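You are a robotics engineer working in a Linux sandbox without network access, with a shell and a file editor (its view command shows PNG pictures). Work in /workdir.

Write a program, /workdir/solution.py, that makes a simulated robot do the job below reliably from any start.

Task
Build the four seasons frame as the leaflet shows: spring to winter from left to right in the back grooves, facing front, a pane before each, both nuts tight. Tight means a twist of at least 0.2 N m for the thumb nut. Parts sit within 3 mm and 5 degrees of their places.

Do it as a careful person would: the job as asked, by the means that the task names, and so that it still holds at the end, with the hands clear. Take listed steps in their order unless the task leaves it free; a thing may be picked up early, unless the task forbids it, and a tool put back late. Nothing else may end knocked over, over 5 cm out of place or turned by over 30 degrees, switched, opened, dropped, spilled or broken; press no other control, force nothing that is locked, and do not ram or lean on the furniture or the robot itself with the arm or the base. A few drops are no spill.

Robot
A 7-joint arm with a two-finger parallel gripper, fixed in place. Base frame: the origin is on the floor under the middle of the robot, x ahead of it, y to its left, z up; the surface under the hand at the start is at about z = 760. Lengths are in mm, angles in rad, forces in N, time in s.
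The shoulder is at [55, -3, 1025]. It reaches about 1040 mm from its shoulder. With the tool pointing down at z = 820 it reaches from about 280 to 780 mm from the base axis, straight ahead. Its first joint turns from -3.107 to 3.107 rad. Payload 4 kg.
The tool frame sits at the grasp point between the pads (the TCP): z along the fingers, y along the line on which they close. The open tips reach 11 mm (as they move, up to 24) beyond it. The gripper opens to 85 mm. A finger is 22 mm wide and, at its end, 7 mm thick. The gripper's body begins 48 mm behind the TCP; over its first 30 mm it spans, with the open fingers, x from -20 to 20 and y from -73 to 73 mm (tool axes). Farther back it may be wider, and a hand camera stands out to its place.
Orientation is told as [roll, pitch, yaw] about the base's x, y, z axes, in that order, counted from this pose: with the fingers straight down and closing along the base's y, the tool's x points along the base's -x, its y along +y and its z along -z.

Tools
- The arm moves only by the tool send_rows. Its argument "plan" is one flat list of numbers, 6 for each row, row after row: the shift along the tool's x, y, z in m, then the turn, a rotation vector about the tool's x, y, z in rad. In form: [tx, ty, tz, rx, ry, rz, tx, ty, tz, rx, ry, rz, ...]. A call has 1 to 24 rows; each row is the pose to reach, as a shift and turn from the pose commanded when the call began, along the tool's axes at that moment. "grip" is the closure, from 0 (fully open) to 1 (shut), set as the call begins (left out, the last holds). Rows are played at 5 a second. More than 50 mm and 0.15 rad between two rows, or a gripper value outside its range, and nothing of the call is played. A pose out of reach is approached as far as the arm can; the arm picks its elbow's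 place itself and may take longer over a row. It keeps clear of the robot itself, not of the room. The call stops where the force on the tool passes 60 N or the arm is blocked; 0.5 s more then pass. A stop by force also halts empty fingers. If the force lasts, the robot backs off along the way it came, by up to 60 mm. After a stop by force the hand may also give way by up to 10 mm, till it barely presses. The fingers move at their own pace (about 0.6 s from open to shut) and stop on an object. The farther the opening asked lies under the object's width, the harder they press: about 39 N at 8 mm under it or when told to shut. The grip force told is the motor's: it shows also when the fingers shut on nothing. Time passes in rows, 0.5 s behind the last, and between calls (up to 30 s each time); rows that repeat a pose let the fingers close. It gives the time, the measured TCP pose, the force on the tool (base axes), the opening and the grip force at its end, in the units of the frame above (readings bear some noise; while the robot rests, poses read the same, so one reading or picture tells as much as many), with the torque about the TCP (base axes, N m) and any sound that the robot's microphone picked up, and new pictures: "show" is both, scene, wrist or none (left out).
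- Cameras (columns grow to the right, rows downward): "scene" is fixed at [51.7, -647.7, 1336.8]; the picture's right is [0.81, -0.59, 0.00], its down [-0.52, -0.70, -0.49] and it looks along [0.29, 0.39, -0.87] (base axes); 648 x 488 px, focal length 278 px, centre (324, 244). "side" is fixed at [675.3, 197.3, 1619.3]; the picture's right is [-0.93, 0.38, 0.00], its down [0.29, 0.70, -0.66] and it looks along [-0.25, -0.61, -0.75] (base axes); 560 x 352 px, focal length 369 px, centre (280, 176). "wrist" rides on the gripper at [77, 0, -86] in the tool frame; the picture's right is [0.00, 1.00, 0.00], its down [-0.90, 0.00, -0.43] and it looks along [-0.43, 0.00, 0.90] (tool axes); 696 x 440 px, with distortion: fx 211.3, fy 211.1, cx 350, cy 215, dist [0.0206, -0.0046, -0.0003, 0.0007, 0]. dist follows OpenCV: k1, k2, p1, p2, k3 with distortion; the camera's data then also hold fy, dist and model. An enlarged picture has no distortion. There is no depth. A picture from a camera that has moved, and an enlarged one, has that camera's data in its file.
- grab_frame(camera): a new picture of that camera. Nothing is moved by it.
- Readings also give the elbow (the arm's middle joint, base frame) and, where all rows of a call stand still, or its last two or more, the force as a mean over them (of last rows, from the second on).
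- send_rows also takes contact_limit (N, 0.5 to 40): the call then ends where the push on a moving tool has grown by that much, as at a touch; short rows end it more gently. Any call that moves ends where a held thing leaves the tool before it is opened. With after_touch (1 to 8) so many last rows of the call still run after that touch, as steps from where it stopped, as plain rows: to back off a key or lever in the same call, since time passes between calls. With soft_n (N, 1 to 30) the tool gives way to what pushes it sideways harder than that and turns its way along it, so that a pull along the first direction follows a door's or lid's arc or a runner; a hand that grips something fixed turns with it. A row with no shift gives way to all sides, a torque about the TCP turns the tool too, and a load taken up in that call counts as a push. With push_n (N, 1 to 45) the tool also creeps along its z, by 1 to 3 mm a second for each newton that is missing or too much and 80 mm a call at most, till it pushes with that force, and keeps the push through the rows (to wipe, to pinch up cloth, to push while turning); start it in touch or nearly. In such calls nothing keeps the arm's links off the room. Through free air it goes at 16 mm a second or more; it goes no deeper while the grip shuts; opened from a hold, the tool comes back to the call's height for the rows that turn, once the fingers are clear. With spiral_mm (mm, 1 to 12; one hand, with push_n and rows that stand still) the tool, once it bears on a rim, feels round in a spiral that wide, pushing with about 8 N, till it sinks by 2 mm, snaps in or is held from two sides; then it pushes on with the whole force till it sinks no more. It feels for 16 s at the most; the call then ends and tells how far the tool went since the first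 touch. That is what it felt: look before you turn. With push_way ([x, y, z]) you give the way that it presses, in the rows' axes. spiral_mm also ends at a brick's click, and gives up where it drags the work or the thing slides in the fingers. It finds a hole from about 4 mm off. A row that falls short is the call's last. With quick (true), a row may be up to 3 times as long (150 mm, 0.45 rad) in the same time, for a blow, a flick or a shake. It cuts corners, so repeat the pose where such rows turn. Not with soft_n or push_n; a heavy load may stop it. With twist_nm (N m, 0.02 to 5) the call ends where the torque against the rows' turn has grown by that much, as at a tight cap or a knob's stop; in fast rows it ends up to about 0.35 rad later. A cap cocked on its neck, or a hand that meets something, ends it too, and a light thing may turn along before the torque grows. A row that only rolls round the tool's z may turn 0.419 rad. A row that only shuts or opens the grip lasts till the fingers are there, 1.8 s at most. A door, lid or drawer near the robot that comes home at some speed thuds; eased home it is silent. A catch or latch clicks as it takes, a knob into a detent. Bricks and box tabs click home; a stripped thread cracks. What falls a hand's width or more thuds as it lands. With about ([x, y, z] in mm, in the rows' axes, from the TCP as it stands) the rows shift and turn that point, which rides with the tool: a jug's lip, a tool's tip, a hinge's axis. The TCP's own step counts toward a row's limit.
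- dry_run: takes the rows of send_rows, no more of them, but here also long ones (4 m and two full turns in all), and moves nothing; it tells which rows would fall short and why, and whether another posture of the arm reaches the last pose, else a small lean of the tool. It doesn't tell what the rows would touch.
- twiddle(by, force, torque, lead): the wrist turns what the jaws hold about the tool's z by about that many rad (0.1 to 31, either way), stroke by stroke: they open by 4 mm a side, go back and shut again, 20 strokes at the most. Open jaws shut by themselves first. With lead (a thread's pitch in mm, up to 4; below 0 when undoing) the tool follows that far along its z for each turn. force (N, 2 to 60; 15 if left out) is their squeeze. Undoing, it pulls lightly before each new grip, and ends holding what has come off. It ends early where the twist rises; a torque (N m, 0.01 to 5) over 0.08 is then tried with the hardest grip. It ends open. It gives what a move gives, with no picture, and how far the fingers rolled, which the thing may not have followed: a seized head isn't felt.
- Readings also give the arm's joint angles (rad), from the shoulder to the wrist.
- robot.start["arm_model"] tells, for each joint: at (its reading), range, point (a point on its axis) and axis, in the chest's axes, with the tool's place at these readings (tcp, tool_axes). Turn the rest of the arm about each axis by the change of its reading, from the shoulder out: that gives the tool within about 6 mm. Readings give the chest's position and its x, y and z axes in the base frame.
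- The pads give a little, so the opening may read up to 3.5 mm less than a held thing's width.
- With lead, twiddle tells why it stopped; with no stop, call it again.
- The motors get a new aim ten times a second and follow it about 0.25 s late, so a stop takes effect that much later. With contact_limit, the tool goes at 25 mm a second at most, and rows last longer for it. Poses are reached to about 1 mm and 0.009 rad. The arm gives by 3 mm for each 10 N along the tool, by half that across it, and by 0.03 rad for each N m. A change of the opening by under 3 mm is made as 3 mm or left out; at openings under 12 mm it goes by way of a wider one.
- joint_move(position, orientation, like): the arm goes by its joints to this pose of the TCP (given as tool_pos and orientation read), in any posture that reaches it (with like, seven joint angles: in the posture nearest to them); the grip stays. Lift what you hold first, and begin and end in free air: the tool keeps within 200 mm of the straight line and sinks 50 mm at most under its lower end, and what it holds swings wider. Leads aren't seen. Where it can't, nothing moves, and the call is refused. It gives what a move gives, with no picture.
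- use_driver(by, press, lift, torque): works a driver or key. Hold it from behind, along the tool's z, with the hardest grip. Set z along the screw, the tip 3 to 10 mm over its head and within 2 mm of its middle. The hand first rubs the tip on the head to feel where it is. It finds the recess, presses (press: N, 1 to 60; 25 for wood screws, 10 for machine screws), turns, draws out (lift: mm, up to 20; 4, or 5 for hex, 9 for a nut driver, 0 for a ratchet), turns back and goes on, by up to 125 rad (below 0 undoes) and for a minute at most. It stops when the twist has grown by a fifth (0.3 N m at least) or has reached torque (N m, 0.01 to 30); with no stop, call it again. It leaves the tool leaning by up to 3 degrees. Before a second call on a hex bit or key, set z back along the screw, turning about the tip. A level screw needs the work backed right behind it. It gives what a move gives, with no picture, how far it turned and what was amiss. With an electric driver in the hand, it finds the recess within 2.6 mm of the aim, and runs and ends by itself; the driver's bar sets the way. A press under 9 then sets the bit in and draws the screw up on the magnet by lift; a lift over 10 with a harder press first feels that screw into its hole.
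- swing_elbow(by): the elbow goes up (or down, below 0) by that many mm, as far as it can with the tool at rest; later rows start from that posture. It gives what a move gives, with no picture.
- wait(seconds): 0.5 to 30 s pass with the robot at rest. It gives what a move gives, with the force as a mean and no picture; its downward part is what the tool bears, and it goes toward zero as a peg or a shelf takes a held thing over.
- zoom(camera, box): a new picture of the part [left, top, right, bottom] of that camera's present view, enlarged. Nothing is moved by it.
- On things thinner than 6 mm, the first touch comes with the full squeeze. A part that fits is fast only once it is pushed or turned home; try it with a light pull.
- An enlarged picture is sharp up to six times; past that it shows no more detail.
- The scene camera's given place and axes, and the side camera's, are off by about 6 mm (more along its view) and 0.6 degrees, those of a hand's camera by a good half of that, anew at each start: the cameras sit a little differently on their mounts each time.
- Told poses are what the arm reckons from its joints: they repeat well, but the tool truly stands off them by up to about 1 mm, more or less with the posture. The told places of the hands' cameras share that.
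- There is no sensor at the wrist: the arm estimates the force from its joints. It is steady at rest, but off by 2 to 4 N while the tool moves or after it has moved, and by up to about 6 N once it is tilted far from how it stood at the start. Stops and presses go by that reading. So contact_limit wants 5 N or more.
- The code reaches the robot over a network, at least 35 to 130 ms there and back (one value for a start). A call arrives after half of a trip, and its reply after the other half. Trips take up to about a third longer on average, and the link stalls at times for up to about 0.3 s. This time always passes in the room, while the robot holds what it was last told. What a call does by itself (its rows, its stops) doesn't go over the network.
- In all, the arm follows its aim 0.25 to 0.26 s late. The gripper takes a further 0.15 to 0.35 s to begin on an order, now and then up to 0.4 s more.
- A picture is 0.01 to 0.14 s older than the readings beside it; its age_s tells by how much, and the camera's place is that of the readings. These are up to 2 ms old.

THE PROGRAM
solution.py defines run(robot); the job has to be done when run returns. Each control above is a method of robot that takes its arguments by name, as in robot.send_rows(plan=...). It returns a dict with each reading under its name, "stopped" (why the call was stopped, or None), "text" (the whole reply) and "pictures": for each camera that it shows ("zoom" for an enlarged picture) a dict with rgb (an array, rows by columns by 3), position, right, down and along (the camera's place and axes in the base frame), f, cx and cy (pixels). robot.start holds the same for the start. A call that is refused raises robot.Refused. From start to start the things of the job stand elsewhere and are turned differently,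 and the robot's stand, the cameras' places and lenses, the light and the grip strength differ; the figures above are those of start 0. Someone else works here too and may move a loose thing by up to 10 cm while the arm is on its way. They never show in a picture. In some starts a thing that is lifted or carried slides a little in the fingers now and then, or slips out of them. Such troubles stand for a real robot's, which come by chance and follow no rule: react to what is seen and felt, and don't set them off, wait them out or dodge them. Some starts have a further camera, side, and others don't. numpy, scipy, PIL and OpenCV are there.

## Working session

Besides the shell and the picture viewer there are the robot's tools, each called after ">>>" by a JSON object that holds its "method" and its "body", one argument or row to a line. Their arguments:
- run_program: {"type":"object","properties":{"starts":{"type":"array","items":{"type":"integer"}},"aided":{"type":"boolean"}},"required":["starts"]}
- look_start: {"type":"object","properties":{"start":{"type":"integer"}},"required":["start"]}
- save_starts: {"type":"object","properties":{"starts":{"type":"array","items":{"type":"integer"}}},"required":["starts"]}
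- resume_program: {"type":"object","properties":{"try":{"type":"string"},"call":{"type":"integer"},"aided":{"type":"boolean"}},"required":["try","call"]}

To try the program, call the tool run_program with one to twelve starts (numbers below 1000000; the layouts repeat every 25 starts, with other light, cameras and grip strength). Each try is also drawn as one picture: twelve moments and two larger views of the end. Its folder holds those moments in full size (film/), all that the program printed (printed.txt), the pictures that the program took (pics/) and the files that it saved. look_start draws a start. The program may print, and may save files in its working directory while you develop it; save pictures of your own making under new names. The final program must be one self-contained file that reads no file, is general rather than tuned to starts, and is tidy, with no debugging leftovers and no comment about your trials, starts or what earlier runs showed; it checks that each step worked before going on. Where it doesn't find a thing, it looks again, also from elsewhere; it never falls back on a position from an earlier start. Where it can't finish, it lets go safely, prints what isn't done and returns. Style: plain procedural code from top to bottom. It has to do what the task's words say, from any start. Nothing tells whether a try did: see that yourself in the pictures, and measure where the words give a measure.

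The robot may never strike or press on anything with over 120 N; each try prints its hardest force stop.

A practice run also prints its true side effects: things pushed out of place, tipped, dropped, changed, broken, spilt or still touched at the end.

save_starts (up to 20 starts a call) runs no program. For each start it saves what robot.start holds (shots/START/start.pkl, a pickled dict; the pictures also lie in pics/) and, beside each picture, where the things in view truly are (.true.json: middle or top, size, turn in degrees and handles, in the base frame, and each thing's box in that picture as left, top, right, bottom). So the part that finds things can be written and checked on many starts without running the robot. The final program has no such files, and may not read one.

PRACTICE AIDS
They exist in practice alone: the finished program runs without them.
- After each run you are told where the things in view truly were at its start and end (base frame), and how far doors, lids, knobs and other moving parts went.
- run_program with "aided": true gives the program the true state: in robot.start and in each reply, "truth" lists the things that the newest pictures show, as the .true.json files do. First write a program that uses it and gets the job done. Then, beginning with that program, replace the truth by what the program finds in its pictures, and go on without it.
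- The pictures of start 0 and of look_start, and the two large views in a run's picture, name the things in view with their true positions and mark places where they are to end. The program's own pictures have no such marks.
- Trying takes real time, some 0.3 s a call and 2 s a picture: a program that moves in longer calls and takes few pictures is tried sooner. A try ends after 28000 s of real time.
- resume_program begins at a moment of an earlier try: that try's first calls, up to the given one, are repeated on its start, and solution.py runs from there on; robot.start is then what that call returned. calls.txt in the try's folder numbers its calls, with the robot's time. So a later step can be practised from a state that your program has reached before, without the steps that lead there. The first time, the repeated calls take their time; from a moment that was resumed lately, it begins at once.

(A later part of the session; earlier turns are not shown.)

```bash
cd /workdir; cat dev/p5_job.py
```

```text
# ---------------------------------------------------------------- fitting the parts into the frame

def view_base(job, part, x):
    """A view of a stretch of the base, past the part in the fingers."""
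    view = look(job, apply(job["base"], list(product((x - 70, x + 70), (-34, 34), (0, 60)))), 5)
    cover = [(frame, limits + (-1.5, 1.5)) for frame, limits in placed_boxes(part["model"], job["tool"] @ job["held"])]
    return dict(view, boxes=view["boxes"] + cover)


def sight_base(job, part, x):
    """Measures the base anew where the part in the fingers is to go."""
    if not sight_assembly(job, "base", [view_base(job, part, x)], (1, 1, 0.3, 0.001, 0.001, 0.002)):
        raise gone(job, "base")
    return job["base"]


def insert_post(job, part):
    x = part["seat"][0, 3]
    sy = 1 if x >= 0 else -1
    for sx in (1, -1, 1, -1):
        held = measure_held(job, part, job["base"] @ pose((x, 21, 0)) @ QUARTER_TURN, 2.5)
        mouth = sight_base(job, part, x) @ pose((x, 0, 0)) @ QUARTER_TURN
        if enter_corner_first(job, held, mouth, (8 * sx, 3 * sy, 0), 0.35, (-0.21 * sy, 0.09 * sx, 0), 2.6):
            follow(job, [raised(job["aim"], -TENON)], 2, contact_limit=12)
            trace(job, 'home', inv(mouth) @ job["tool"] @ held)
            if height_over(job, held, mouth) < 1.5 - TENON:
                release(job, 28)
                part["set down"] = True
                glide(job, [raised(job["tool"], 70)])
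                return
    raise Setback("a post did not go into its mortise")


def insert_plate(job, part, twin, slack):
    """Slides a picture or a pane, turned as twin says, down its grooves as far as the hand has room, and lets go."""
    x, y = part["seat"][:2, 3]
    inward, opening = -np.sign(x), job["hold width"] + PLAY
    for side, slack in ((-inward, slack), (inward, slack), (-inward, 3.0), (inward, 3.0)):
        held = measure_held(job, part, job["base"] @ pose((x + inward * PITCH / 2, 0, POST_TOP)) @ twin, slack) @ twin
        base = sight_base(job, part, x)
        mouth = base @ pose((x, y, POST_TOP))
        if enter_corner_first(job, held, mouth, (side * PLATE_WIDTH / 2, 0, 0), 0.7, (0, side * 0.14, 0), 4.0):
            tools = [raised(job["tool"], -depth) for depth in np.arange(height_over(job, held, base) + 3)]
            gaps = hand_gaps(tools, opening, placed_boxes(assembly(job, "base"), base)).min(1)
            sink = np.sum(np.minimum.accumulate(gaps) > 2.5)
            start = job["tool"][2, 3]
            follow(job, [raised(job["aim"], -sink)], 5, contact_limit=10)
            trace(job, 'home', inv(base @ part["seat"]) @ job["tool"] @ held)
            if start - job["tool"][2, 3] > sink - 5:
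                release(job, opening + 1)
                part.update({"last seen": base @ part["seat"] @ twin, "set down": True})
                draw_back(job)
                return
    raise Setback("a %s did not go into its grooves" % part["name"])


def sight_studs(job, part):
    """Measures the base by both its ends, with the rail held aside where it hides nothing."""
    views = []
    for shift, x in ((-190, -85), (0, 75)):
        travel(job, within_reach(job, job["base"] @ pose((shift, -70, STUD_TOP + 30)) @ inv(job["held"])))
        views.append(view_base(job, part, x))
    found = fit(views, BASE, job["base"], (1, 1, 0.3, 0.001, 0.001, 0.008), known_boxes(job))
    if found["quality"] < 0.3:
        raise gone(job, "base")
    job["base"] = levelled(found["frame"], job["base"][2, 3])
    return job["base"]


def measure_rail(job):
    """Finds how the rail sits in the fingers, in which it may have slid or swung."""
    view = in_hand(job, look(job, apply(job["tool"], list(product((12, 108), (-20, 20), (-5, 12))))))
    pads = pose((0, 0, fingertip(RAIL_WIDTH) - 8))
    guesses = [pads @ pose(axes=rot((0, swing, 0))) @ inv(pads) @ job["held"] for swing in np.linspace(-0.3, 0.3, 21)]
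    fits = [fit([view], RAIL, guess, (3, 0.6, 1, 0.004, 0.012, 0.001)) for guess in guesses]
    job["held"] = max(fits, key=evidence)["frame"]
    debug('rail', difference(np.eye(4), job["held"] @ pose(axes=rot((np.pi, 0, 0)))).round(3), truth_in(job, job["part"], job['tool'] @ job["held"]))
    return job["held"]


def lay_rail(job, part):
    """Lowers the rail onto the studs. If its hidden end misses, it is tried a little to either side."""
    stud = pose((STUD_X, 0, STUD_TOP))
    for turn in (0, 0.007, -0.007, 0, 0.012, -0.012):
        base = sight_studs(job, part)
        held = measure_rail(job)
        over = base @ stud @ pose((0, 0, STUD_TOP), rot_z(turn)) @ inv(stud) @ inv(held)
        glide(job, [raised(over, 30)], 20)
        align(job, raised(over, 5), held[:3, 3])
        trace(job, 'aligned', inv(base) @ job["tool"] @ held)
        follow(job, [raised(job["aim"], POST_TOP - STUD_TOP - 8)], 1.5, contact_limit=8)
        trace(job, 'home', inv(base) @ job["tool"] @ held)
        if height_over(job, held, base) < POST_TOP + 3.5:
            release(job, 46)
            part["set down"] = True
            draw_back(job)
            return
    raise Setback("the rail did not go onto the studs")


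def at_seat(job, part, frame):
    """Whether a part with this pose is in its seat."""
    twins = part["model"]["twins"][:{"picture": 1, "post": 2}.get(part["name"], 4)]
    misses = [difference(job["base"] @ part["seat"], frame @ twin) for twin in twins]
    return any(np.abs(miss[:3]).max() < 2.4 and np.abs(miss[3:]).max() < 0.06 for miss in misses)


def looks_seated(job, part):
    """Looks at a part's seat and tells whether the part is in it."""
    base, spread = job["base"], (1, 1, 3, 0.01, 0.01, 0.01)
    if part["model"] is PLATE:
        travel(job, camera_pose(job, apply(base, (part["seat"][0, 3] + 30, -90, 250)), heading(base)))
    elif part["model"] is RAIL:
        travel(job, camera_pose(job, apply(base, (0, -8, 290)), heading(base) + np.pi / 2, 0.4))
        spread = (1.5, 2, 6, 0.01, 0.05, 0.012)
    frame, boxes = base @ part["seat"], known_boxes(job, part)
    view = look(job, corners(part["model"], frame))
    found = fit([view], part["model"], frame, spread, boxes)
    debug('seated', difference(frame, found["frame"]).round(3), truth_in(job, part, frame), likeness(part, [view], frame, boxes) if part["name"] == "picture" else '')
    if part["name"] == "picture" and likeness(part, [view], frame, boxes) < 0.5:
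        return False
    return found["quality"] > 0.35 and at_seat(job, part, found["frame"])


def fit_part(job, part):
    """One attempt at a post, picture, pane or the rail, wherever it is. Tells whether it is now in its seat."""
    if part["seat"] is None:
        read_seasons(job)
    frame = sight_stored(job, part) if part["state"] == "stored" else find_loose(job, part)
    for other in [part] if part["name"] == "picture" else job["parts"]:
        if other["name"] == part["name"] and other["state"] != "built" and at_seat(job, other, frame):
            part["seat"], other["seat"] = other["seat"], part["seat"]
            return True
    if part["name"] != "picture" and abs(wrap(heading(frame) - bearing(frame))) > 2.5:
        frame = frame @ part["model"]["twins"][1]
    grasp = usual_grasp(job, part, frame) if len(part["tried"]) < 2 else None
    if grasp is None:
        make_handy(job, part, frame)
        return False
    take(job, part, frame, grasp, USUAL_GRIPS[part["name"]][1])
    if part["name"] == "post":
        insert_post(job, part)
    elif part["name"] == "rail":
        lay_rail(job, part)
    else:
        insert_plate(job, part, np.eye(4), 0.6)
    return looks_seated(job, part)


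# ---------------------------------------------------------------- the thumb nuts

def nut_grasp(job, part, nut, spots):
    """The best tool pose on a nut's wheel, or None. It is chosen so that the hand can then tip the nut upright."""
    axis = apply(nut, [(0, 0, -z) for z in np.arange(0.5, WHEEL_HEIGHT)])
    tip, floor = fingertip(2 * NUT_RADIUS), corners(NUT, nut)[:, 2].min()
    tools, costs = [], []
    for turn, pitch, aside, lift in product(np.radians(range(-160, 161, 10)), np.radians(range(-44, 45, 4)),
                                            (0, -7, 7), (0, 3)):
        tool = tool_pose(axis.mean(0), bearing(nut) + turn, pitch) @ pose((aside, 0, NUT_GRIP - WHEEL_HEIGHT / 2 - tip))
        if abs(tool[:3, 1] @ nut[:3, 2]) < 0.2:
            tool = raised(tool, lift + max(floor + 1.5 - apply(tool, [(-11, 0, tip), (11, 0, tip)])[:, 2].min(), 0))
            held, line = inv(tool) @ nut, apply(inv(tool), axis)
            covered = np.sum((np.abs(line[:, 0]) < 10.5) & (line[:, 2] < tip - 0.5))
            slant = np.arctan2(held[0, 2], -held[2, 2])
            if covered >= 3:
                tools.append(tool)
                costs.append(0.1 * abs(turn) + 0.2 * abs(aside) + 20 * abs(held[1, 2]) + 20 / covered
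                             + 10 * (abs(slant) > 0.05) + 25 * abs(slant - np.clip(slant, *NUT_PITCHES)))
    costs += grasp_costs(job, tools, 2 * NUT_RADIUS, known_boxes(job) + nut_boxes(spots)) + repeat_costs(part, tools)
    return tools[np.argmin(costs)] if np.isfinite(costs.min()) and len(part["tried"]) < 4 else None


def take_nut(job, part):
    """Grips a loose nut by its wheel and tells whether it is held squarely. If not, it is left lying more handily."""
    nut, spots = find_nut(job)
    debug('nut', 'lean %.0f' % np.degrees(lean(nut)), nut_middle(nut).round(1), truth_in(job, job['part'], nut))
    grasp = nut_grasp(job, part, nut, spots)
    if grasp is None:
        shove(job, part, nut)
        return False
    travel(job, within_reach(job, grasp @ pose((0, 0, -APPROACH))), grip=closure(2 * NUT_RADIUS + PLAY))
    found = fit([look(job, around(nut_middle(nut), 25))], NUT, nut, (1, 1, 0.5, 0.01, 0.01, 0), known_boxes(job))
    if found["count"] > 20 and found["quality"] < 0.3:
        part["tried"].append(grasp)
        raise Setback("a thumb nut is no longer where it was")
    close_on(job, part, grasp, 2 * NUT_RADIUS)
    held = inv(job["tool"]) @ nut
    trace(job, 'gripped', held)
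    job.update({"held": held, "hold width": 2 * NUT_RADIUS - 2})
    glide(job, [raised(job["aim"], 20)], 10)
    if lean(nut) > 0.05 or -held[2, 2] < np.cos(0.05):
        lay_nut_flat(job, spots)
        return False
    job["held"] = pose((held[0, 3], 0, held[2, 3]), np.diag([1.0, -1, -1]))
    return True


def stud_top(job, part):
    return job["base"] @ pose((part["seat"][0, 3], 0, STUD_TOP))


def set_nut_on_stud(job, part):
    for _ in range(5):
        hover = raised(stud_top(job, part), NUT_HEIGHT + 32) @ inv(job["held"])
        travel(job, hover)
        view = look(job, around(apply(job["tool"] @ job["held"], (0, 0, 0)), 20))
        held = job["held"] = fit([in_hand(job, view)], NUT, job["held"], (2, 0.5, 1.2, 0.01, 0.05, 0))["frame"]
        sight_base(job, part, part["seat"][0, 3] - 20)
        stud = stud_top(job, part)
        align(job, raised(stud, NUT_HEIGHT + 4) @ inv(held), held[:3, 3])
        trace(job, 'aligned', inv(stud) @ job['tool'] @ held)
        touch(job, 14)
        trace(job, 'touched', inv(stud) @ job['tool'] @ held)
        if height_over(job, held, stud) > NUT_HEIGHT - 2:
            follow(job, [job["aim"]] * 2, push_n=8, spiral_mm=2.5)
            job["aim"] = job["tool"]
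            trace(job, 'felt', inv(stud) @ job['tool'] @ held)
        if height_over(job, held, stud) < NUT_HEIGHT - 2:
            job["held"] = None
            return
    raise Setback("a thumb nut did not go onto its stud")


def twiddle(job, angle, torque, **options):
    """Turns the nut between the fingers down its thread. Tells whether the twist rose before the angle was done."""
    reply = note(job, job["robot"].twiddle(by=angle, lead=THREAD_PITCH, torque=torque, **options))
    job["aim"] = job["tool"]
    return "twist" in str(reply["stopped"])


def over_stud(job, part, height):
    """The tool pose that grips a nut whose top is this high above its stud's top."""
    stud = stud_top(job, part)
    return tool_pose(apply(stud, (0, 0, height + fingertip(2 * NUT_RADIUS) - NUT_GRIP)), heading(stud))


def nut_height(job, part):
    """Looks at a stud from above. Tells how far its nut's top lies over its own, or None if it has no nut."""
    stud = stud_top(job, part)
    travel(job, over_stud(job, part, NUT_HEIGHT + 22), grip=closure(44))
    found = fit([look(job, around(stud[:3, 3], 28))], NUT, raised(stud, 7), (0.5, 0.5, 4, 0.005, 0.005, 0))
    debug('nut height', found["frame"][2, 3] - stud[2, 3])
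    return found["frame"][2, 3] - stud[2, 3] if found["quality"] > 0.35 else None


def screw_down(job, part, stopped):
    """Turns the nut on a stud down until it bears on the rail, then tightens it. Tells whether that worked."""
    for _ in range(8):
        height = nut_height(job, part)
        if height is None:
            return False
        glide(job, [over_stud(job, part, height + 8)], 15, grip=closure(36))
        align(job, over_stud(job, part, height), (0, 0, fingertip(2 * NUT_RADIUS)))
        if stopped and height < NUT_TOP - STUD_TOP + 2.2:
            debug('before', truth_nut(job, stud_top(job, part)))
            twiddle(job, 1.0, FINAL_TORQUE, force=60)
            debug('after', truth_nut(job, stud_top(job, part)))
            glide(job, [raised(job["aim"], 50)], grip=closure(44))
            return True
        stopped = twiddle(job, 31.0, RUN_DOWN_TORQUE)
    return False


def fit_nut(job, part):
    """One attempt at a thumb nut. Tells whether it is now tight."""
    if part["state"] == "stored" or nut_height(job, part) is None:
        if not take_nut(job, part):
            return False
        part["state"] = "loose"
        set_nut_on_stud(job, part)
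        twiddle(job, 6.0, RUN_DOWN_TORQUE)
    return screw_down(job, part, part["state"] == "built")


# ---------------------------------------------------------------- the whole job

def find_work(job):
    """Finds the base and the boards, and calibrates the hand's camera on the base."""
    for _ in range(3):
        try:
            job["missing"] = list(ASSEMBLIES)
            survey(job)
            if job["base"][:2, 1] @ job["base"][:2, 3] < 0:
                job["base"] = turned_round(job["base"])
            calibrate(job)
            debug('calib', difference(np.eye(4), job["correction"]).round(4), job["base"][:3, 3], np.degrees(heading(job["base"])))
            return
        except Setback as trouble:
            print("Setback:", trouble)
    raise Setback("the kit was not found")


def install(job, part):
    """Works at one part until it is in its place, starting afresh from what is seen after each setback."""
    job["part"] = part
    for _ in range(18):
        try:
            if job["missing"]:
                survey(job)
            if fit_nut(job, part) if part["name"] == "nut" else fit_part(job, part):
                part["state"] = "built"
                checkpoint(job)
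                return
        except (Setback, job["robot"].Refused) as trouble:
            print("Setback:", trouble)
            let_go(job)
        checkpoint(job)
    raise Setback("a %s could not be fitted" % part["name"])


def build(job):
    """Fits all parts in order, then tightens the first nut once more, since the second has drawn the rail down."""
    for part in job["parts"]:
        if part["state"] != "built":
            install(job, part)
    install(job, job["parts"][-2])


def run(robot):
    start = robot.start
    job = {"robot": robot, "parts": kit_parts(), "held": None, "correction": np.eye(4),
           "lens": start["pictures"]["wrist"],
           "shoulder": np.add(start["arm_model"]["point"][1], start["chest position"])}
    note(job, start)
    job["aim"] = job["tool"]
    job["mount"] = inv(job["tool"]) @ picture_frame(job["lens"])
    try:
        find_work(job)
        checkpoint(job)
        build(job)
        print("The frame is built and both nuts are tight.")
    except (Setback, robot.Refused) as trouble:
        print("Stopped:", trouble)
        let_go(job)
        print("Not done:", ", ".join(p["name"] for p in job["parts"] if p["state"] != "built"))
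```

```bash
cd /workdir; cat dev/p0_head.py dev/p1_vision.py; cat /tmp/q.py dev/off.py
```

```text
"""Builds the four seasons frame: posts, pictures, panes, top rail and thumb nuts.

Lengths are in mm and angles in rad. Poses are 4 x 4 matrices in the robot's base frame.
"""
from itertools import permutations, product

import cv2
import numpy as np
from numpy.linalg import inv
from scipy.ndimage import gaussian_filter1d, grey_dilation
from scipy.optimize import least_squares, linear_sum_assignment
from scipy.spatial.distance import cdist
from scipy.spatial.transform import Rotation

# The kit's measures. Heights on the frame count from the top face of its base.
TABLE_Z = 760.0
BASE_HEIGHT = 20.0
BASE_HALF_WIDTH = 33.9
PITCH = 63.4
MORTISES = (-PITCH, 0.0, PITCH)
BAYS = (-1.5 * PITCH, -0.5 * PITCH, 0.5 * PITCH, 1.5 * PITCH)
GROOVE_Y = 4.8
POST_TOP = 88.0
POST_LENGTH = 102.0
TENON = 14.0
STUD_X = 128.7
STUD_TOP = 108.0
PLATE_WIDTH, PLATE_HEIGHT = 56.0, 86.0
RAIL_LENGTH, RAIL_WIDTH, RAIL_HEIGHT = 280.0, 28.0, 10.0
NUT_RADIUS, NUT_HEIGHT, WHEEL_HEIGHT = 12.75, 13.0, 9.0
NUT_TOP = POST_TOP + RAIL_HEIGHT + NUT_HEIGHT
THREAD_PITCH = 1.0
NUT_GRIP = 8.5
RUN_DOWN_TORQUE, FINAL_TORQUE = 0.3, 0.45
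# Where the fingertips usually grip each part, and its width there.
USUAL_GRIPS = {"post": ((0, 0, POST_LENGTH - 32), 14), "picture": ((0, 0, PLATE_HEIGHT - 33), 3),
               "pane": ((0, 0, PLATE_HEIGHT - 30), 3), "rail": ((38, 0, -3), RAIL_WIDTH)}
BOARD_HEIGHT = 8.0
HOLDER_HEIGHT = 16.0
CARRY_Z = TABLE_Z + 150
# The colour of each picture's tree, as a share of its white border's.
SEASONS = {"spring": (0.86, 0.56, 0.70), "summer": (0.40, 0.58, 0.34),
           "autumn": (0.75, 0.42, 0.22), "winter": (0.47, 0.51, 0.63)}

# The robot.
TOOL_DOWN = np.diag([-1.0, 1.0, -1.0])
UPPER_ARM, FOREARM, WRIST_TO_TCP = 420.8, 314.4, 310.0
NEAR_REACH, EASY_REACH, FULL_REACH = 290.0, 716.0, 724.0
WRIST_LIMITS, STRAIGHT_WRIST_LIMITS = (2.2, 1.9, 2.95), (1.1, 0.4, 1.6)
PLAY, APPROACH, STEEPEST = 12.0, 45.0, 1.1
NUT_PITCHES = (-0.7, 1.08)
FRONT_EYES = ((-120, -110, 0.44), (-120, 110, 0.44), (10, 0, 0.3))
REAR_EYES = ((110, -110, -0.1), (110, 110, -0.1), (10, 0, 0.1))
HAND_MARKS = np.array([(0.0, 0, 20), (0, 0, -30)])


class Setback(Exception):
    """A step did not work out as planned."""


# ---------------------------------------------------------------- geometry

def rot(vector):
    return Rotation.from_rotvec(vector).as_matrix()


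def rot_z(angle):
    return rot([0.0, 0.0, angle])


def pose(position=(0, 0, 0), axes=np.eye(3)):
    """A 4 x 4 pose from a position and a matrix whose columns are the axes."""
    matrix = np.eye(4)
    matrix[:3, :3] = axes
    matrix[:3, 3] = position
    return matrix


def shifted(frame, step):
    """The frame after a shift and a turn (six numbers) along its own axes."""
    return frame @ pose(step[:3], rot(step[3:]))


def apply(frame, points):
    return np.asarray(points, float) @ frame[:3, :3].T + frame[:3, 3]


def difference(start, end):
    """The shift and turn, along the axes of start, that lead to end."""
    step = inv(start) @ end
    return np.r_[step[:3, 3], Rotation.from_matrix(step[:3, :3]).as_rotvec()]


def heading(frame):
    return np.arctan2(frame[1, 0], frame[0, 0])


def lean(frame):
    return np.arccos(np.clip(frame[2, 2], -1, 1))


def turned_round(frame):
    return frame @ pose(axes=rot_z(np.pi))


def levelled(frame, height):
    return pose((*frame[:2, 3], height), rot_z(heading(frame)))


QUARTER_TURN = pose(axes=rot_z(np.pi / 2))


# ---------------------------------------------------------------- part models
# A model holds the edges that show in pictures and the boxes that hide things.

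def outline(corners):
    return [(corners[i - 1], corners[i]) for i in range(len(corners))]


def rectangle(x0, x1, y0, y1, z):
    return outline([(x0, y0, z), (x1, y0, z), (x1, y1, z), (x0, y1, z)])


def circle(x, y, z, radius, sides=16):
    angles = np.arange(sides) * 2 * np.pi / sides
    return outline([(x + radius * np.cos(a), y + radius * np.sin(a), z) for a in angles])


def uprights(xs, ys, z0, z1):
    return [((x, y, z0), (x, y, z1)) for x in xs for y in ys]


def box_edges(x0, x1, y0, y1, z0, z1):
    return (rectangle(x0, x1, y0, y1, z0) + rectangle(x0, x1, y0, y1, z1)
            + uprights((x0, x1), (y0, y1), z0, z1))


def model(edges, boxes):
    return {"edges": np.array(edges, float).reshape(-1, 2, 3),
            "boxes": [(np.eye(4), np.array(b, float).reshape(3, 2)) for b in boxes]}


def placed_boxes(part, frame):
    return [(frame @ own, np.array(limits)) for own, limits in part["boxes"]]


def combined(*placed):
    """One model from several (model, pose) pairs."""
    return {"edges": np.concatenate([apply(f, m["edges"]) for m, f in placed]),
            "boxes": [b for m, f in placed for b in placed_boxes(m, f)]}


def ribs(core, tip, z0, z1):
    """Edges and boxes of the three ribs that form the two grooves on a post's side."""
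    edges = uprights([tip], (-12, 12), z0, z1) + uprights([tip], (-6.9, -2.7, 2.7, 6.9), z0, z1 - 4)
    boxes = []
    for y0, y1, top0, top1 in ((-12, -6.9, -12, -8.4), (-2.7, 2.7, -1.2, 1.2), (6.9, 12, 8.4, 12)):
        edges += [((tip, y0, z0), (tip, y1, z0)), ((tip, top0, z1), (tip, top1, z1))]
        boxes.append((min(core, tip), max(core, tip), y0, y1, z0, z1 - 1))
    return edges, boxes


def with_grips(shape, bulk, *grips):
    """Adds what is needed to find and handle a loose part.

    bulk is its main box, and its twins are the half turns that leave that box where it is. Each grip tells an axis
    to close along, the width there, points to grip at, and how far at least the fingertips have to pass them.
    """
    limits = np.array(bulk, float).reshape(3, 2)
    middle = pose(limits.mean(1))
    twins = [middle @ np.diag([x, y, x * y, 1]) @ inv(middle) for x, y in ((1, 1), (-1, -1), (1, -1), (-1, 1))]
    return dict(shape, bulk=limits, twins=twins, grips=grips)


def post_model():
    """Origin: the middle of the tenon's end; z up the post and y through its two grooved sides."""
    edges = rectangle(-3, 3, -8, 8, 0) + uprights((-3, 3), (-8, 8), 0, TENON)
    boxes = [(-3, 3, -8, 8, 0, TENON), (-3, 3, -12, 12, TENON, POST_LENGTH)]
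    for side in (-1, 1):
        more_edges, more_boxes = ribs(3 * side, 7 * side, TENON, POST_LENGTH)
        edges += more_edges + [((-7, 12 * side, z), (7, 12 * side, z)) for z in (TENON, POST_LENGTH)]
        boxes += more_boxes
    points = [(0, 0, z) for z in (36, 58, 74, 88)]
    return with_grips(combined((model(edges, boxes), QUARTER_TURN)), (-12, 12, -7, 7, TENON, POST_LENGTH),
                      (0, 24, points, -2), (1, 14, points, -2))


def base_model():
    """Origin: the middle of the top face; x to the right and y to the back."""
    edges = rectangle(-144.9, 144.9, -BASE_HALF_WIDTH, BASE_HALF_WIDTH, 0)
    boxes = [(-145, 145, -BASE_HALF_WIDTH, BASE_HALF_WIDTH, -20, 0)]
    for x in MORTISES:
        edges += rectangle(x - 3.4, x + 3.4, -8.4, 8.4, 0)
    for side in (-1, 1):
        tip, core, back = (side * (2 * PITCH + d) for d in (-7, -3, 9))
        more_edges, more_boxes = ribs(core, tip, 0, POST_TOP)
        edges += more_edges + uprights([back], (-12, 12), 0, POST_TOP)
        for z in (0, POST_TOP):
            edges += [((tip, y, z), (back, y, z)) for y in (-12, 12)] + [((back, -12, z), (back, 12, z))]
        stud = side * STUD_X
        boxes += more_boxes + [(min(core, back), max(core, back), -12, 12, 0, POST_TOP),
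                               (stud - 3.5, stud + 3.5, -3.5, 3.5, POST_TOP, STUD_TOP)]
    return model(edges, boxes)


def plate_model():
    """A picture or a pane. Origin: the middle of its lower edge; a picture faces along -y."""
    size = (-PLATE_WIDTH / 2, PLATE_WIDTH / 2, -1.5, 1.5, 0, PLATE_HEIGHT)
    return with_grips(model(box_edges(*size), [size]), size,
                      (0, PLATE_WIDTH, [(0, 0, z) for z in (14, 28, 43, 58, 72)], 1.5),
                      (1, 3, [(x, 0, z) for x in (-14, 0, 14) for z in (14, 72)], 0))


def rail_model():
    """Origin: the middle of its underside. It is so dark that only a share of its edges shows."""
    size = (-RAIL_LENGTH / 2, RAIL_LENGTH / 2, -RAIL_WIDTH / 2, RAIL_WIDTH / 2, 0, RAIL_HEIGHT)
    holes = [e for x in (-STUD_X, STUD_X) for z in (0, RAIL_HEIGHT) for e in circle(x, 0, z, 4.0, 12)]
    points = [(x, 0, RAIL_HEIGHT / 2) for x in range(-90, 91, 30)]
    return with_grips(dict(model(box_edges(*size) + holes, [size]), clarity=0.78), size,
                      (1, RAIL_WIDTH, points, 3.5), (2, RAIL_HEIGHT, points, 0))


def nut_model():
    """Origin: the middle of its top face."""
    edges = [edge for z, radius, sides in ((0, 3.9, 12), (0, NUT_RADIUS + 0.1, 24), (-WHEEL_HEIGHT, NUT_RADIUS + 0.1, 24),
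                                           (-NUT_HEIGHT, 7, 12), (-NUT_HEIGHT, 3.9, 12))
             for edge in circle(0, 0, z, radius, sides)]
    strip = model([], [(-0.96 * NUT_RADIUS, 0.96 * NUT_RADIUS, -3.3, 3.3, -WHEEL_HEIGHT, 0)])
    shape = combined((model(edges, []), np.eye(4)), *[(strip, pose(axes=rot_z(k * np.pi / 6))) for k in range(6)])
    return with_grips(shape, (-10, 10, -10, 10, -WHEEL_HEIGHT, 0))


def post_board_model():
    """Origin: the middle of its top face."""
    sockets = [(-63, -47, y - 13, y + 13, 0, 16) for y in (-30, 38, 106)]
    rests = [(31, 79, y - 5, y + 5, 0, 8) for y in (-90, 90)]
    return model(rectangle(-100, 100, -150, 150, 0), sockets + rests + [(-100, 100, -150, 150, -BOARD_HEIGHT, 0)])


def plate_board_model():
    """Origin: the middle of its top face."""
    holders = [(x - 33.7, x + 33.7, y - 7, y + 7, 0, HOLDER_HEIGHT) for x in (-48, 48) for y in (-100, -34, 32, 98)]
    return model(rectangle(-100, 100, -140, 140, 0) + [e for h in holders for e in rectangle(*h[:4], HOLDER_HEIGHT)],
                 holders + [(-100, 100, -140, 140, -BOARD_HEIGHT, 0)])


BASE, POST, PLATE, RAIL, NUT = base_model(), post_model(), plate_model(), rail_model(), nut_model()
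ASSEMBLIES = {"base": BASE, "post board": post_board_model(), "plate board": plate_board_model()}


def kit_parts():
    """The loose parts in the leaflet's order, each with its place on its board and its seat in the frame."""
    def part(name, shape, board, place, seat):
        return {"name": name, "model": shape, "board": board, "place": place, "seat": seat, "state": "stored",
                "tried": [], "shoved": []}

    rows = (-100, -34, 32, 98)
    parts = [part("post", POST, "post board", pose((-55, y, 2)) @ QUARTER_TURN, pose((x, 0, -TENON)) @ QUARTER_TURN)
             for y, x in zip((-30, 38, 106), MORTISES)]
    parts += [part("picture", PLATE, "plate board", pose((48, y, 0)), None) for y in rows]
    parts += [part("pane", PLATE, "plate board", pose((-48, y, 0)), pose((x, -GROOVE_Y, 0)))
              for y, x in zip(rows, BAYS[::-1])]
    parts.append(part("rail", RAIL, "post board", pose((55, 0, 8)) @ QUARTER_TURN, pose((0, 0, POST_TOP))))
    return parts + [part("nut", NUT, None, None, pose((x, 0, NUT_TOP))) for x in (STUD_X, -STUD_X)]


def bulk_points(shape):
    """A grid of points that fills a part's main box."""
    return np.array(list(product(*[np.linspace(low, high, 2 + int((high - low) / 10)) for low, high in shape["bulk"]])))


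def hand_boxes(tool, width):
    """Boxes that hold the fingers and the gripper's body at this opening."""
    half = width / 2
    tip = fingertip(width) + 1.5
    boxes = [(-40, 40, -75, 75, -120, -52)]
    for inner, outer, depth, z0, z1 in ((0.3, 9, 12.5, tip - 41, tip), (3, 17, 12.5, tip - 41, tip - 8),
                                        (3, 30, 16, -60, tip - 30), (3, 65, 21, -60, tip - 44)):
        boxes += [(-depth, depth, half + inner, half + outer, z0, z1),
                  (-depth, depth, -half - outer, -half - inner, z0, z1)]
    return placed_boxes(model([], boxes), tool)


def hand_balls(width):
    """Balls (x, y, z, radius in the tool's frame) that fill the hand at this opening, its camera and the wrist."""
    half, tip = width / 2, fingertip(width)
    finger = [(x, half + y, tip, 0) for x in (-11, 0, 11) for y in (0, 7)]
    finger += [(x, half + 3.6, tip - z, 3.6) for x in (-7.4, 0, 7.4) for z in (5, 12)]
    finger += [(x, half + y, tip - z, 7) for x in (-6.5, 6.5) for y, z in ((7, 21), (10, 32), (18, 42))]
    finger += [(x, y, z, 9) for x in (-6, 6) for y, z in np.linspace((half + 23, tip - 51), (60, -76), 4)]
    side = finger + [(0, half / 2 + 8, tip - 68, 20), (0, 18, -88, 25), (-39, 6, -96, 17), (-39, 6, -112, 17),
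                     (58, 32, -150, 24)]
    middle = [(75, 0, -97, 22), (48, 0, -115, 16), (58, 0, -150, 24), (0, 0, -122, 43)]
    middle += [(0, 0, -z, 54) for z in range(170, 340, 40)]
    return np.r_[side, np.array(side) * (1, -1, 1, 1), middle]


def carried(frames, points):
    """Where the same points lie for each of many poses."""
    frames = np.asarray(frames)
    return points @ frames[:, :3, :3].transpose(0, 2, 1) + frames[:, None, :3, 3]


def box_gaps(points, boxes):
    """The distance from each point to the nearest box; negative inside one."""
    columns = np.ascontiguousarray(points.reshape(-1, 3).T)
    gaps = np.full(columns.shape[1], np.inf)
    for frame, limits in boxes:
        back = pose(-limits.mean(1)) @ inv(frame)
        outside = np.abs(back[:3, :3] @ columns + back[:3, 3:]) - np.ptp(limits, axis=1)[:, None] / 2
        gaps = np.minimum(gaps, np.linalg.norm(np.maximum(outside, 0), axis=0) + np.minimum(outside.max(0), 0))
    return gaps.reshape(points.shape[:-1])


def hand_gaps(tools, width, boxes):
    """For each tool pose, the distance from each of the hand's balls to the nearest box."""
    balls = hand_balls(width)
    return box_gaps(carried(tools, balls[:, :3]), boxes) - balls[:, 3]


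def fingertip(width):
    """How far the fingertips reach beyond the TCP at this opening."""
    return float(np.interp(width, (0, 15, 30, 45, 60, 72, 85), (24.3, 24.2, 23.4, 21.7, 19, 15.8, 11)))


# ---------------------------------------------------------------- fitting models to pictures

def make_view(picture, frame, boxes=()):
    """A picture ready for measuring; frame is its camera's pose (right, down, along)."""
    level = np.log(picture["rgb"].astype(np.float32) + 12)
    features = np.dstack([level.mean(2), 2 * (level[..., 0] - level[..., 1]),
                          2 * (level[..., 1] - level[..., 2])])
    return {"rgb": picture["rgb"], "features": features, "frame": frame, "f": picture["f"],
            "centre": np.array([picture["cx"], picture["cy"]]) - 0.5, "boxes": list(boxes)}


def project(view, points):
    local = apply(inv(view["frame"]), points)
    return view["f"] * local[..., :2] / np.maximum(local[..., 2:], 1.0) + view["centre"]


def in_sight(view, points, boxes, margin=3):
    """Which points lie inside the picture with no box between them and the camera."""
    pixels = project(view, points)
    size = np.array(view["rgb"].shape[1::-1])
    seen = np.all((pixels > margin) & (pixels < size - 1 - margin), axis=-1)
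    seen &= apply(inv(view["frame"]), points)[..., 2] > 20
    for frame, limits in list(boxes) + view["boxes"]:
        back = inv(frame)
        eye = apply(back, view["frame"][:3, 3])
        ray = apply(back, points) - eye + 1e-9
        near, far = (limits[:, 0] + 0.15 - eye) / ray, (limits[:, 1] - 0.15 - eye) / ray
        enter, leave = np.minimum(near, far).max(-1), np.maximum(near, far).min(-1)
        seen &= ~((enter < leave) & (enter < 1) & (leave > 0))
    return seen


def sample(image, pixels):
    """The image's values at an array of pixel positions."""
    flat = pixels.reshape(-1, 2).astype(np.float32)
    padded = np.resize(flat, (-(-len(flat) // 1024), 1024, 2))
    values = cv2.remap(image, padded[..., 0], padded[..., 1], cv2.INTER_LINEAR,
                       borderMode=cv2.BORDER_REPLICATE)
    return values.reshape(-1, *image.shape[2:])[:len(flat)].reshape(*pixels.shape[:-1], *image.shape[2:])


def edge_pieces(view, part, frame, others, reach):
    """Cuts the visible edges into pieces and reads the picture's contrast across each."""
    edges = part["edges"]
    ends = project(view, apply(frame, edges))
    counts = np.clip(np.ceil(np.linalg.norm(ends[:, 1] - ends[:, 0], axis=1) / 22), 1, 24).astype(int)
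    owner = np.repeat(np.arange(len(edges)), counts)
    middle = np.concatenate([(np.arange(n) + 0.5) / n for n in counts])
    shares = middle[:, None] + np.linspace(-0.4, 0.4, 7) / counts[owner, None]
    points = edges[owner, :1] + shares[..., None] * (edges[owner, 1:] - edges[owner, :1])
    world = apply(frame, points)
    pixels = project(view, world)
    along = pixels[:, -1] - pixels[:, 0]
    length = np.linalg.norm(along, axis=1)
    keep = in_sight(view, world[:, ::3], placed_boxes(part, frame) + list(others)).all(1) & (length > 2)
    if not keep.any():
        return None
    points, pixels, along, length = points[keep, 3], pixels[keep], along[keep], length[keep]
    normal = np.c_[-along[:, 1], along[:, 0]] / length[:, None]
    offsets = np.arange(-reach, reach + 1)
    strips = sample(view["features"], pixels[:, :, None] + offsets[:, None] * normal[:, None, None])
    slope = gaussian_filter1d(strips.mean(1), 1.0, axis=1, order=1)
    moves = [project(view, apply(shifted(frame, step), points)) for step in np.eye(6) * 1e-3]
    jacobian = np.stack([((m - pixels[:, 3]) * normal).sum(1) * 1e3 for m in moves], axis=1)
    scale = view["f"] / apply(inv(view["frame"]) @ frame, points)[:, 2]
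    return {"points": points, "pixels": pixels[:, 3], "normal": normal, "jacobian": jacobian,
            "contrast": np.linalg.norm(slope, axis=2), "scale": scale, "edge": owner[keep],
            "weight": np.clip(length / 12, 0.3, 1.0)}


def gather_pieces(views, part, frame, others, reach):
    found = [(i, edge_pieces(view, part, frame, others, reach)) for i, view in enumerate(views)]
    found = [dict(p, view=np.full(len(p["edge"]), i)) for i, p in found if p is not None]
    if not found:
        return None
    pieces = {key: np.concatenate([p[key] for p in found]) for key in found[0]}
    contrast = pieces["contrast"]
    left, right = np.roll(contrast, 1, axis=1), np.roll(contrast, -1, axis=1)
    peak = (contrast >= left) & (contrast > right)
    peak[:, [0, -1]] = False
    excess = np.maximum(contrast - 1.5 * np.median(contrast, axis=1, keepdims=True), 0)
    pieces["strength"] = peak * excess / (excess + part.get("contrast", 0.03)) * pieces["weight"][:, None]
    pieces["offset"] = (np.arange(-reach, reach + 1)
                        + peak * 0.5 * (right - left) / np.maximum(2 * contrast - left - right, 1e-6))
    return pieces


def settle(pieces, step, prior, spread, widths):
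    """Pulls a pose step onto the nearest edges, within ever narrower bands (pixels)."""
    rows = np.arange(len(pieces["edge"]))
    jacobian = pieces["jacobian"]
    noise = np.maximum(0.5, 0.15 * pieces["scale"])
    for width in widths:
        band = np.maximum(width, 1.6 * noise)
        miss = pieces["offset"] - (jacobian @ step)[:, None]
        support = pieces["strength"] * np.exp(-0.5 * (miss / band[:, None]) ** 2)
        best = support.argmax(1)
        support, offset = support[rows, best], pieces["offset"][rows, best]
        weight = support / band ** 2
        information = jacobian.T @ (weight[:, None] * jacobian) + np.diag(spread ** -2.0)
        step = np.linalg.solve(information, jacobian.T @ (weight * offset) + prior / spread ** 2)
    return step, support, offset


def fit(views, part, guess, spread, others=()):
    """The part's pose that matches the pictures best.

    spread tells how far the guess may be off along and about the part's axes.
    The result's quality is the share of the visible edges that the pictures show.
    """
    spread = np.maximum(np.array(spread, float), 1e-5)
    nothing = {"frame": guess, "quality": 0.0, "count": 0}
    pieces = gather_pieces(views, part, guess, others, 4)
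    if pieces is None:
        return nothing
    travel = np.linalg.norm(pieces["jacobian"] * spread, axis=1)
    reach = int(np.clip(3 * np.percentile(travel, 90) + 6, 8, 150))
    pieces = gather_pieces(views, part, guess, others, reach)
    blur = max(1.0, np.median(travel) / 7)
    landscape = grey_dilation(pieces["strength"], structure=np.zeros((1, 2 * int(blur) + 1)))
    landscape = gaussian_filter1d(landscape, blur, axis=1)
    trials = np.random.default_rng(0).normal(size=(6000, 6)) * 1.2
    trials[0] = 0
    columns = np.clip(np.rint((trials * spread) @ pieces["jacobian"].T).astype(int) + reach, 0, 2 * reach)
    scores = landscape[np.arange(len(landscape)), columns].sum(1)
    best_score, best_step = -np.inf, None
    for index in np.r_[0, np.argsort(-scores)[:24]]:
        step, support, _ = settle(pieces, trials[index] * spread, np.zeros(6), spread,
                                  blur * np.array([2, 1.5, 1, 0.7, 0.4, 0, 0]))
        score = support.sum() - 0.01 * len(support) * np.sum((step / spread) ** 2) / 2
        if score > best_score:
            best_score, best_step = score, step
    frame = shifted(guess, best_step)
    for _ in range(2):
        pieces = gather_pieces(views, part, frame, others, 10)
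        if pieces is None:
            return nothing
        step, support, offset = settle(pieces, np.zeros(6), difference(frame, guess), spread, (2, 1.5, 1, 0))
        frame = shifted(frame, step)
    quality = support.sum() / pieces["weight"].sum() / part.get("clarity", 1)
    return {"frame": frame, "quality": quality, "count": len(support), "support": support, "pieces": pieces,
            "matches": pieces["pixels"] + offset[:, None] * pieces["normal"]}


def evidence(found):
    """How strongly the pictures speak for a fit, to compare it with others."""
    return found["quality"] ** 3 * found["count"]
exec(open('/workdir/dev/off.py').read())
import re
for z,w in ((9.3,14),):
  END=dict(model([((55,y,z),(138,y,z)) for y in (-w,w)]+[((140,-13,z),(140,13,z))],[]),contrast=0.15)
  for d in sorted(glob.glob('runs/028_*')):
    L=open(d+'/log.txt').read().split('\n'); k=0
    for i,l in enumerate(L):
        m=re.search(r'fit(\d+) lay_rail',l)
        if m and k<4:
            k+=1
            D=load(d[5:],int(m[1])); pads=pose((0,0,fingertip(28)-8))
            G=[pads@pose((0,0,s2),rot((0,s,0)))@inv(pads)@D['guess'] for s in (-.2,0,.2) for s2 in (0,8)]
            F=[fit(D['views'],END,fit(D['views'],END,g,(5,.6,4,.002,.08,.002))['frame'],(2,.5,2,.002,.03,.002)) for g in G]; f=max(F,key=evidence)
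            print(d[-3:],m[1],(difference(D['guess'],f['frame'])*[1,1,1,57.3,57.3,57.3]).round(1),(difference(D['frame'],f['frame'])*[1,1,1,57.3,57.3,57.3]).round(1)[[0,2,4]],'q %.2f'%f['quality'],sum(x['quality']>f['quality']-.03 for x in F),re.sub(' +',' ',L[i+1][29:]))
import sys,pickle,glob,time
sys.path.insert(0,'/workdir/dev')
src=''.join(open('/workdir/dev/'+f).read() for f in ('p0_head.py','p1_vision.py','p1b_search.py','p2_motion.py','p3_find.py','p4_take.py','p5_job.py','dbg.py'))
exec(src)
from mont import mont
np.set_printoptions(suppress=True,linewidth=200)
def debug(*a): print('  #',*a)
def load(run,n):
    d=pickle.load(open(glob.glob('/workdir/runs/%s*/fit%03d.pkl'%(run,n))[0],'rb'))
    vs=[]
    for v in d['views']:
        rgb=cv2.imdecode(v['png'],1)
        w=make_view(dict(rgb=rgb,f=v['f'],cx=v['centre'][0]+.5,cy=v['centre'][1]+.5),v['frame'],v['boxes']); vs.append(w)
    d['views']=vs
    return d
def load_pic(path):
    import json
    j=json.load(open(path[:-4]+'.json')); j['rgb']=cv2.imread(path)[...,::-1].copy()
    return make_view(j,picture_frame(j))
def job_at(run,call):
    job=pickle.load(open(glob.glob('/workdir/runs/%s/state_%d.pkl'%(run,call))[0],'rb'))
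    for p in job['parts']:
        p['model']={'post':POST,'picture':PLATE,'pane':PLATE,'rail':RAIL,'nut':NUT}[p['name']]
    return job
def trace(*a): pass
```

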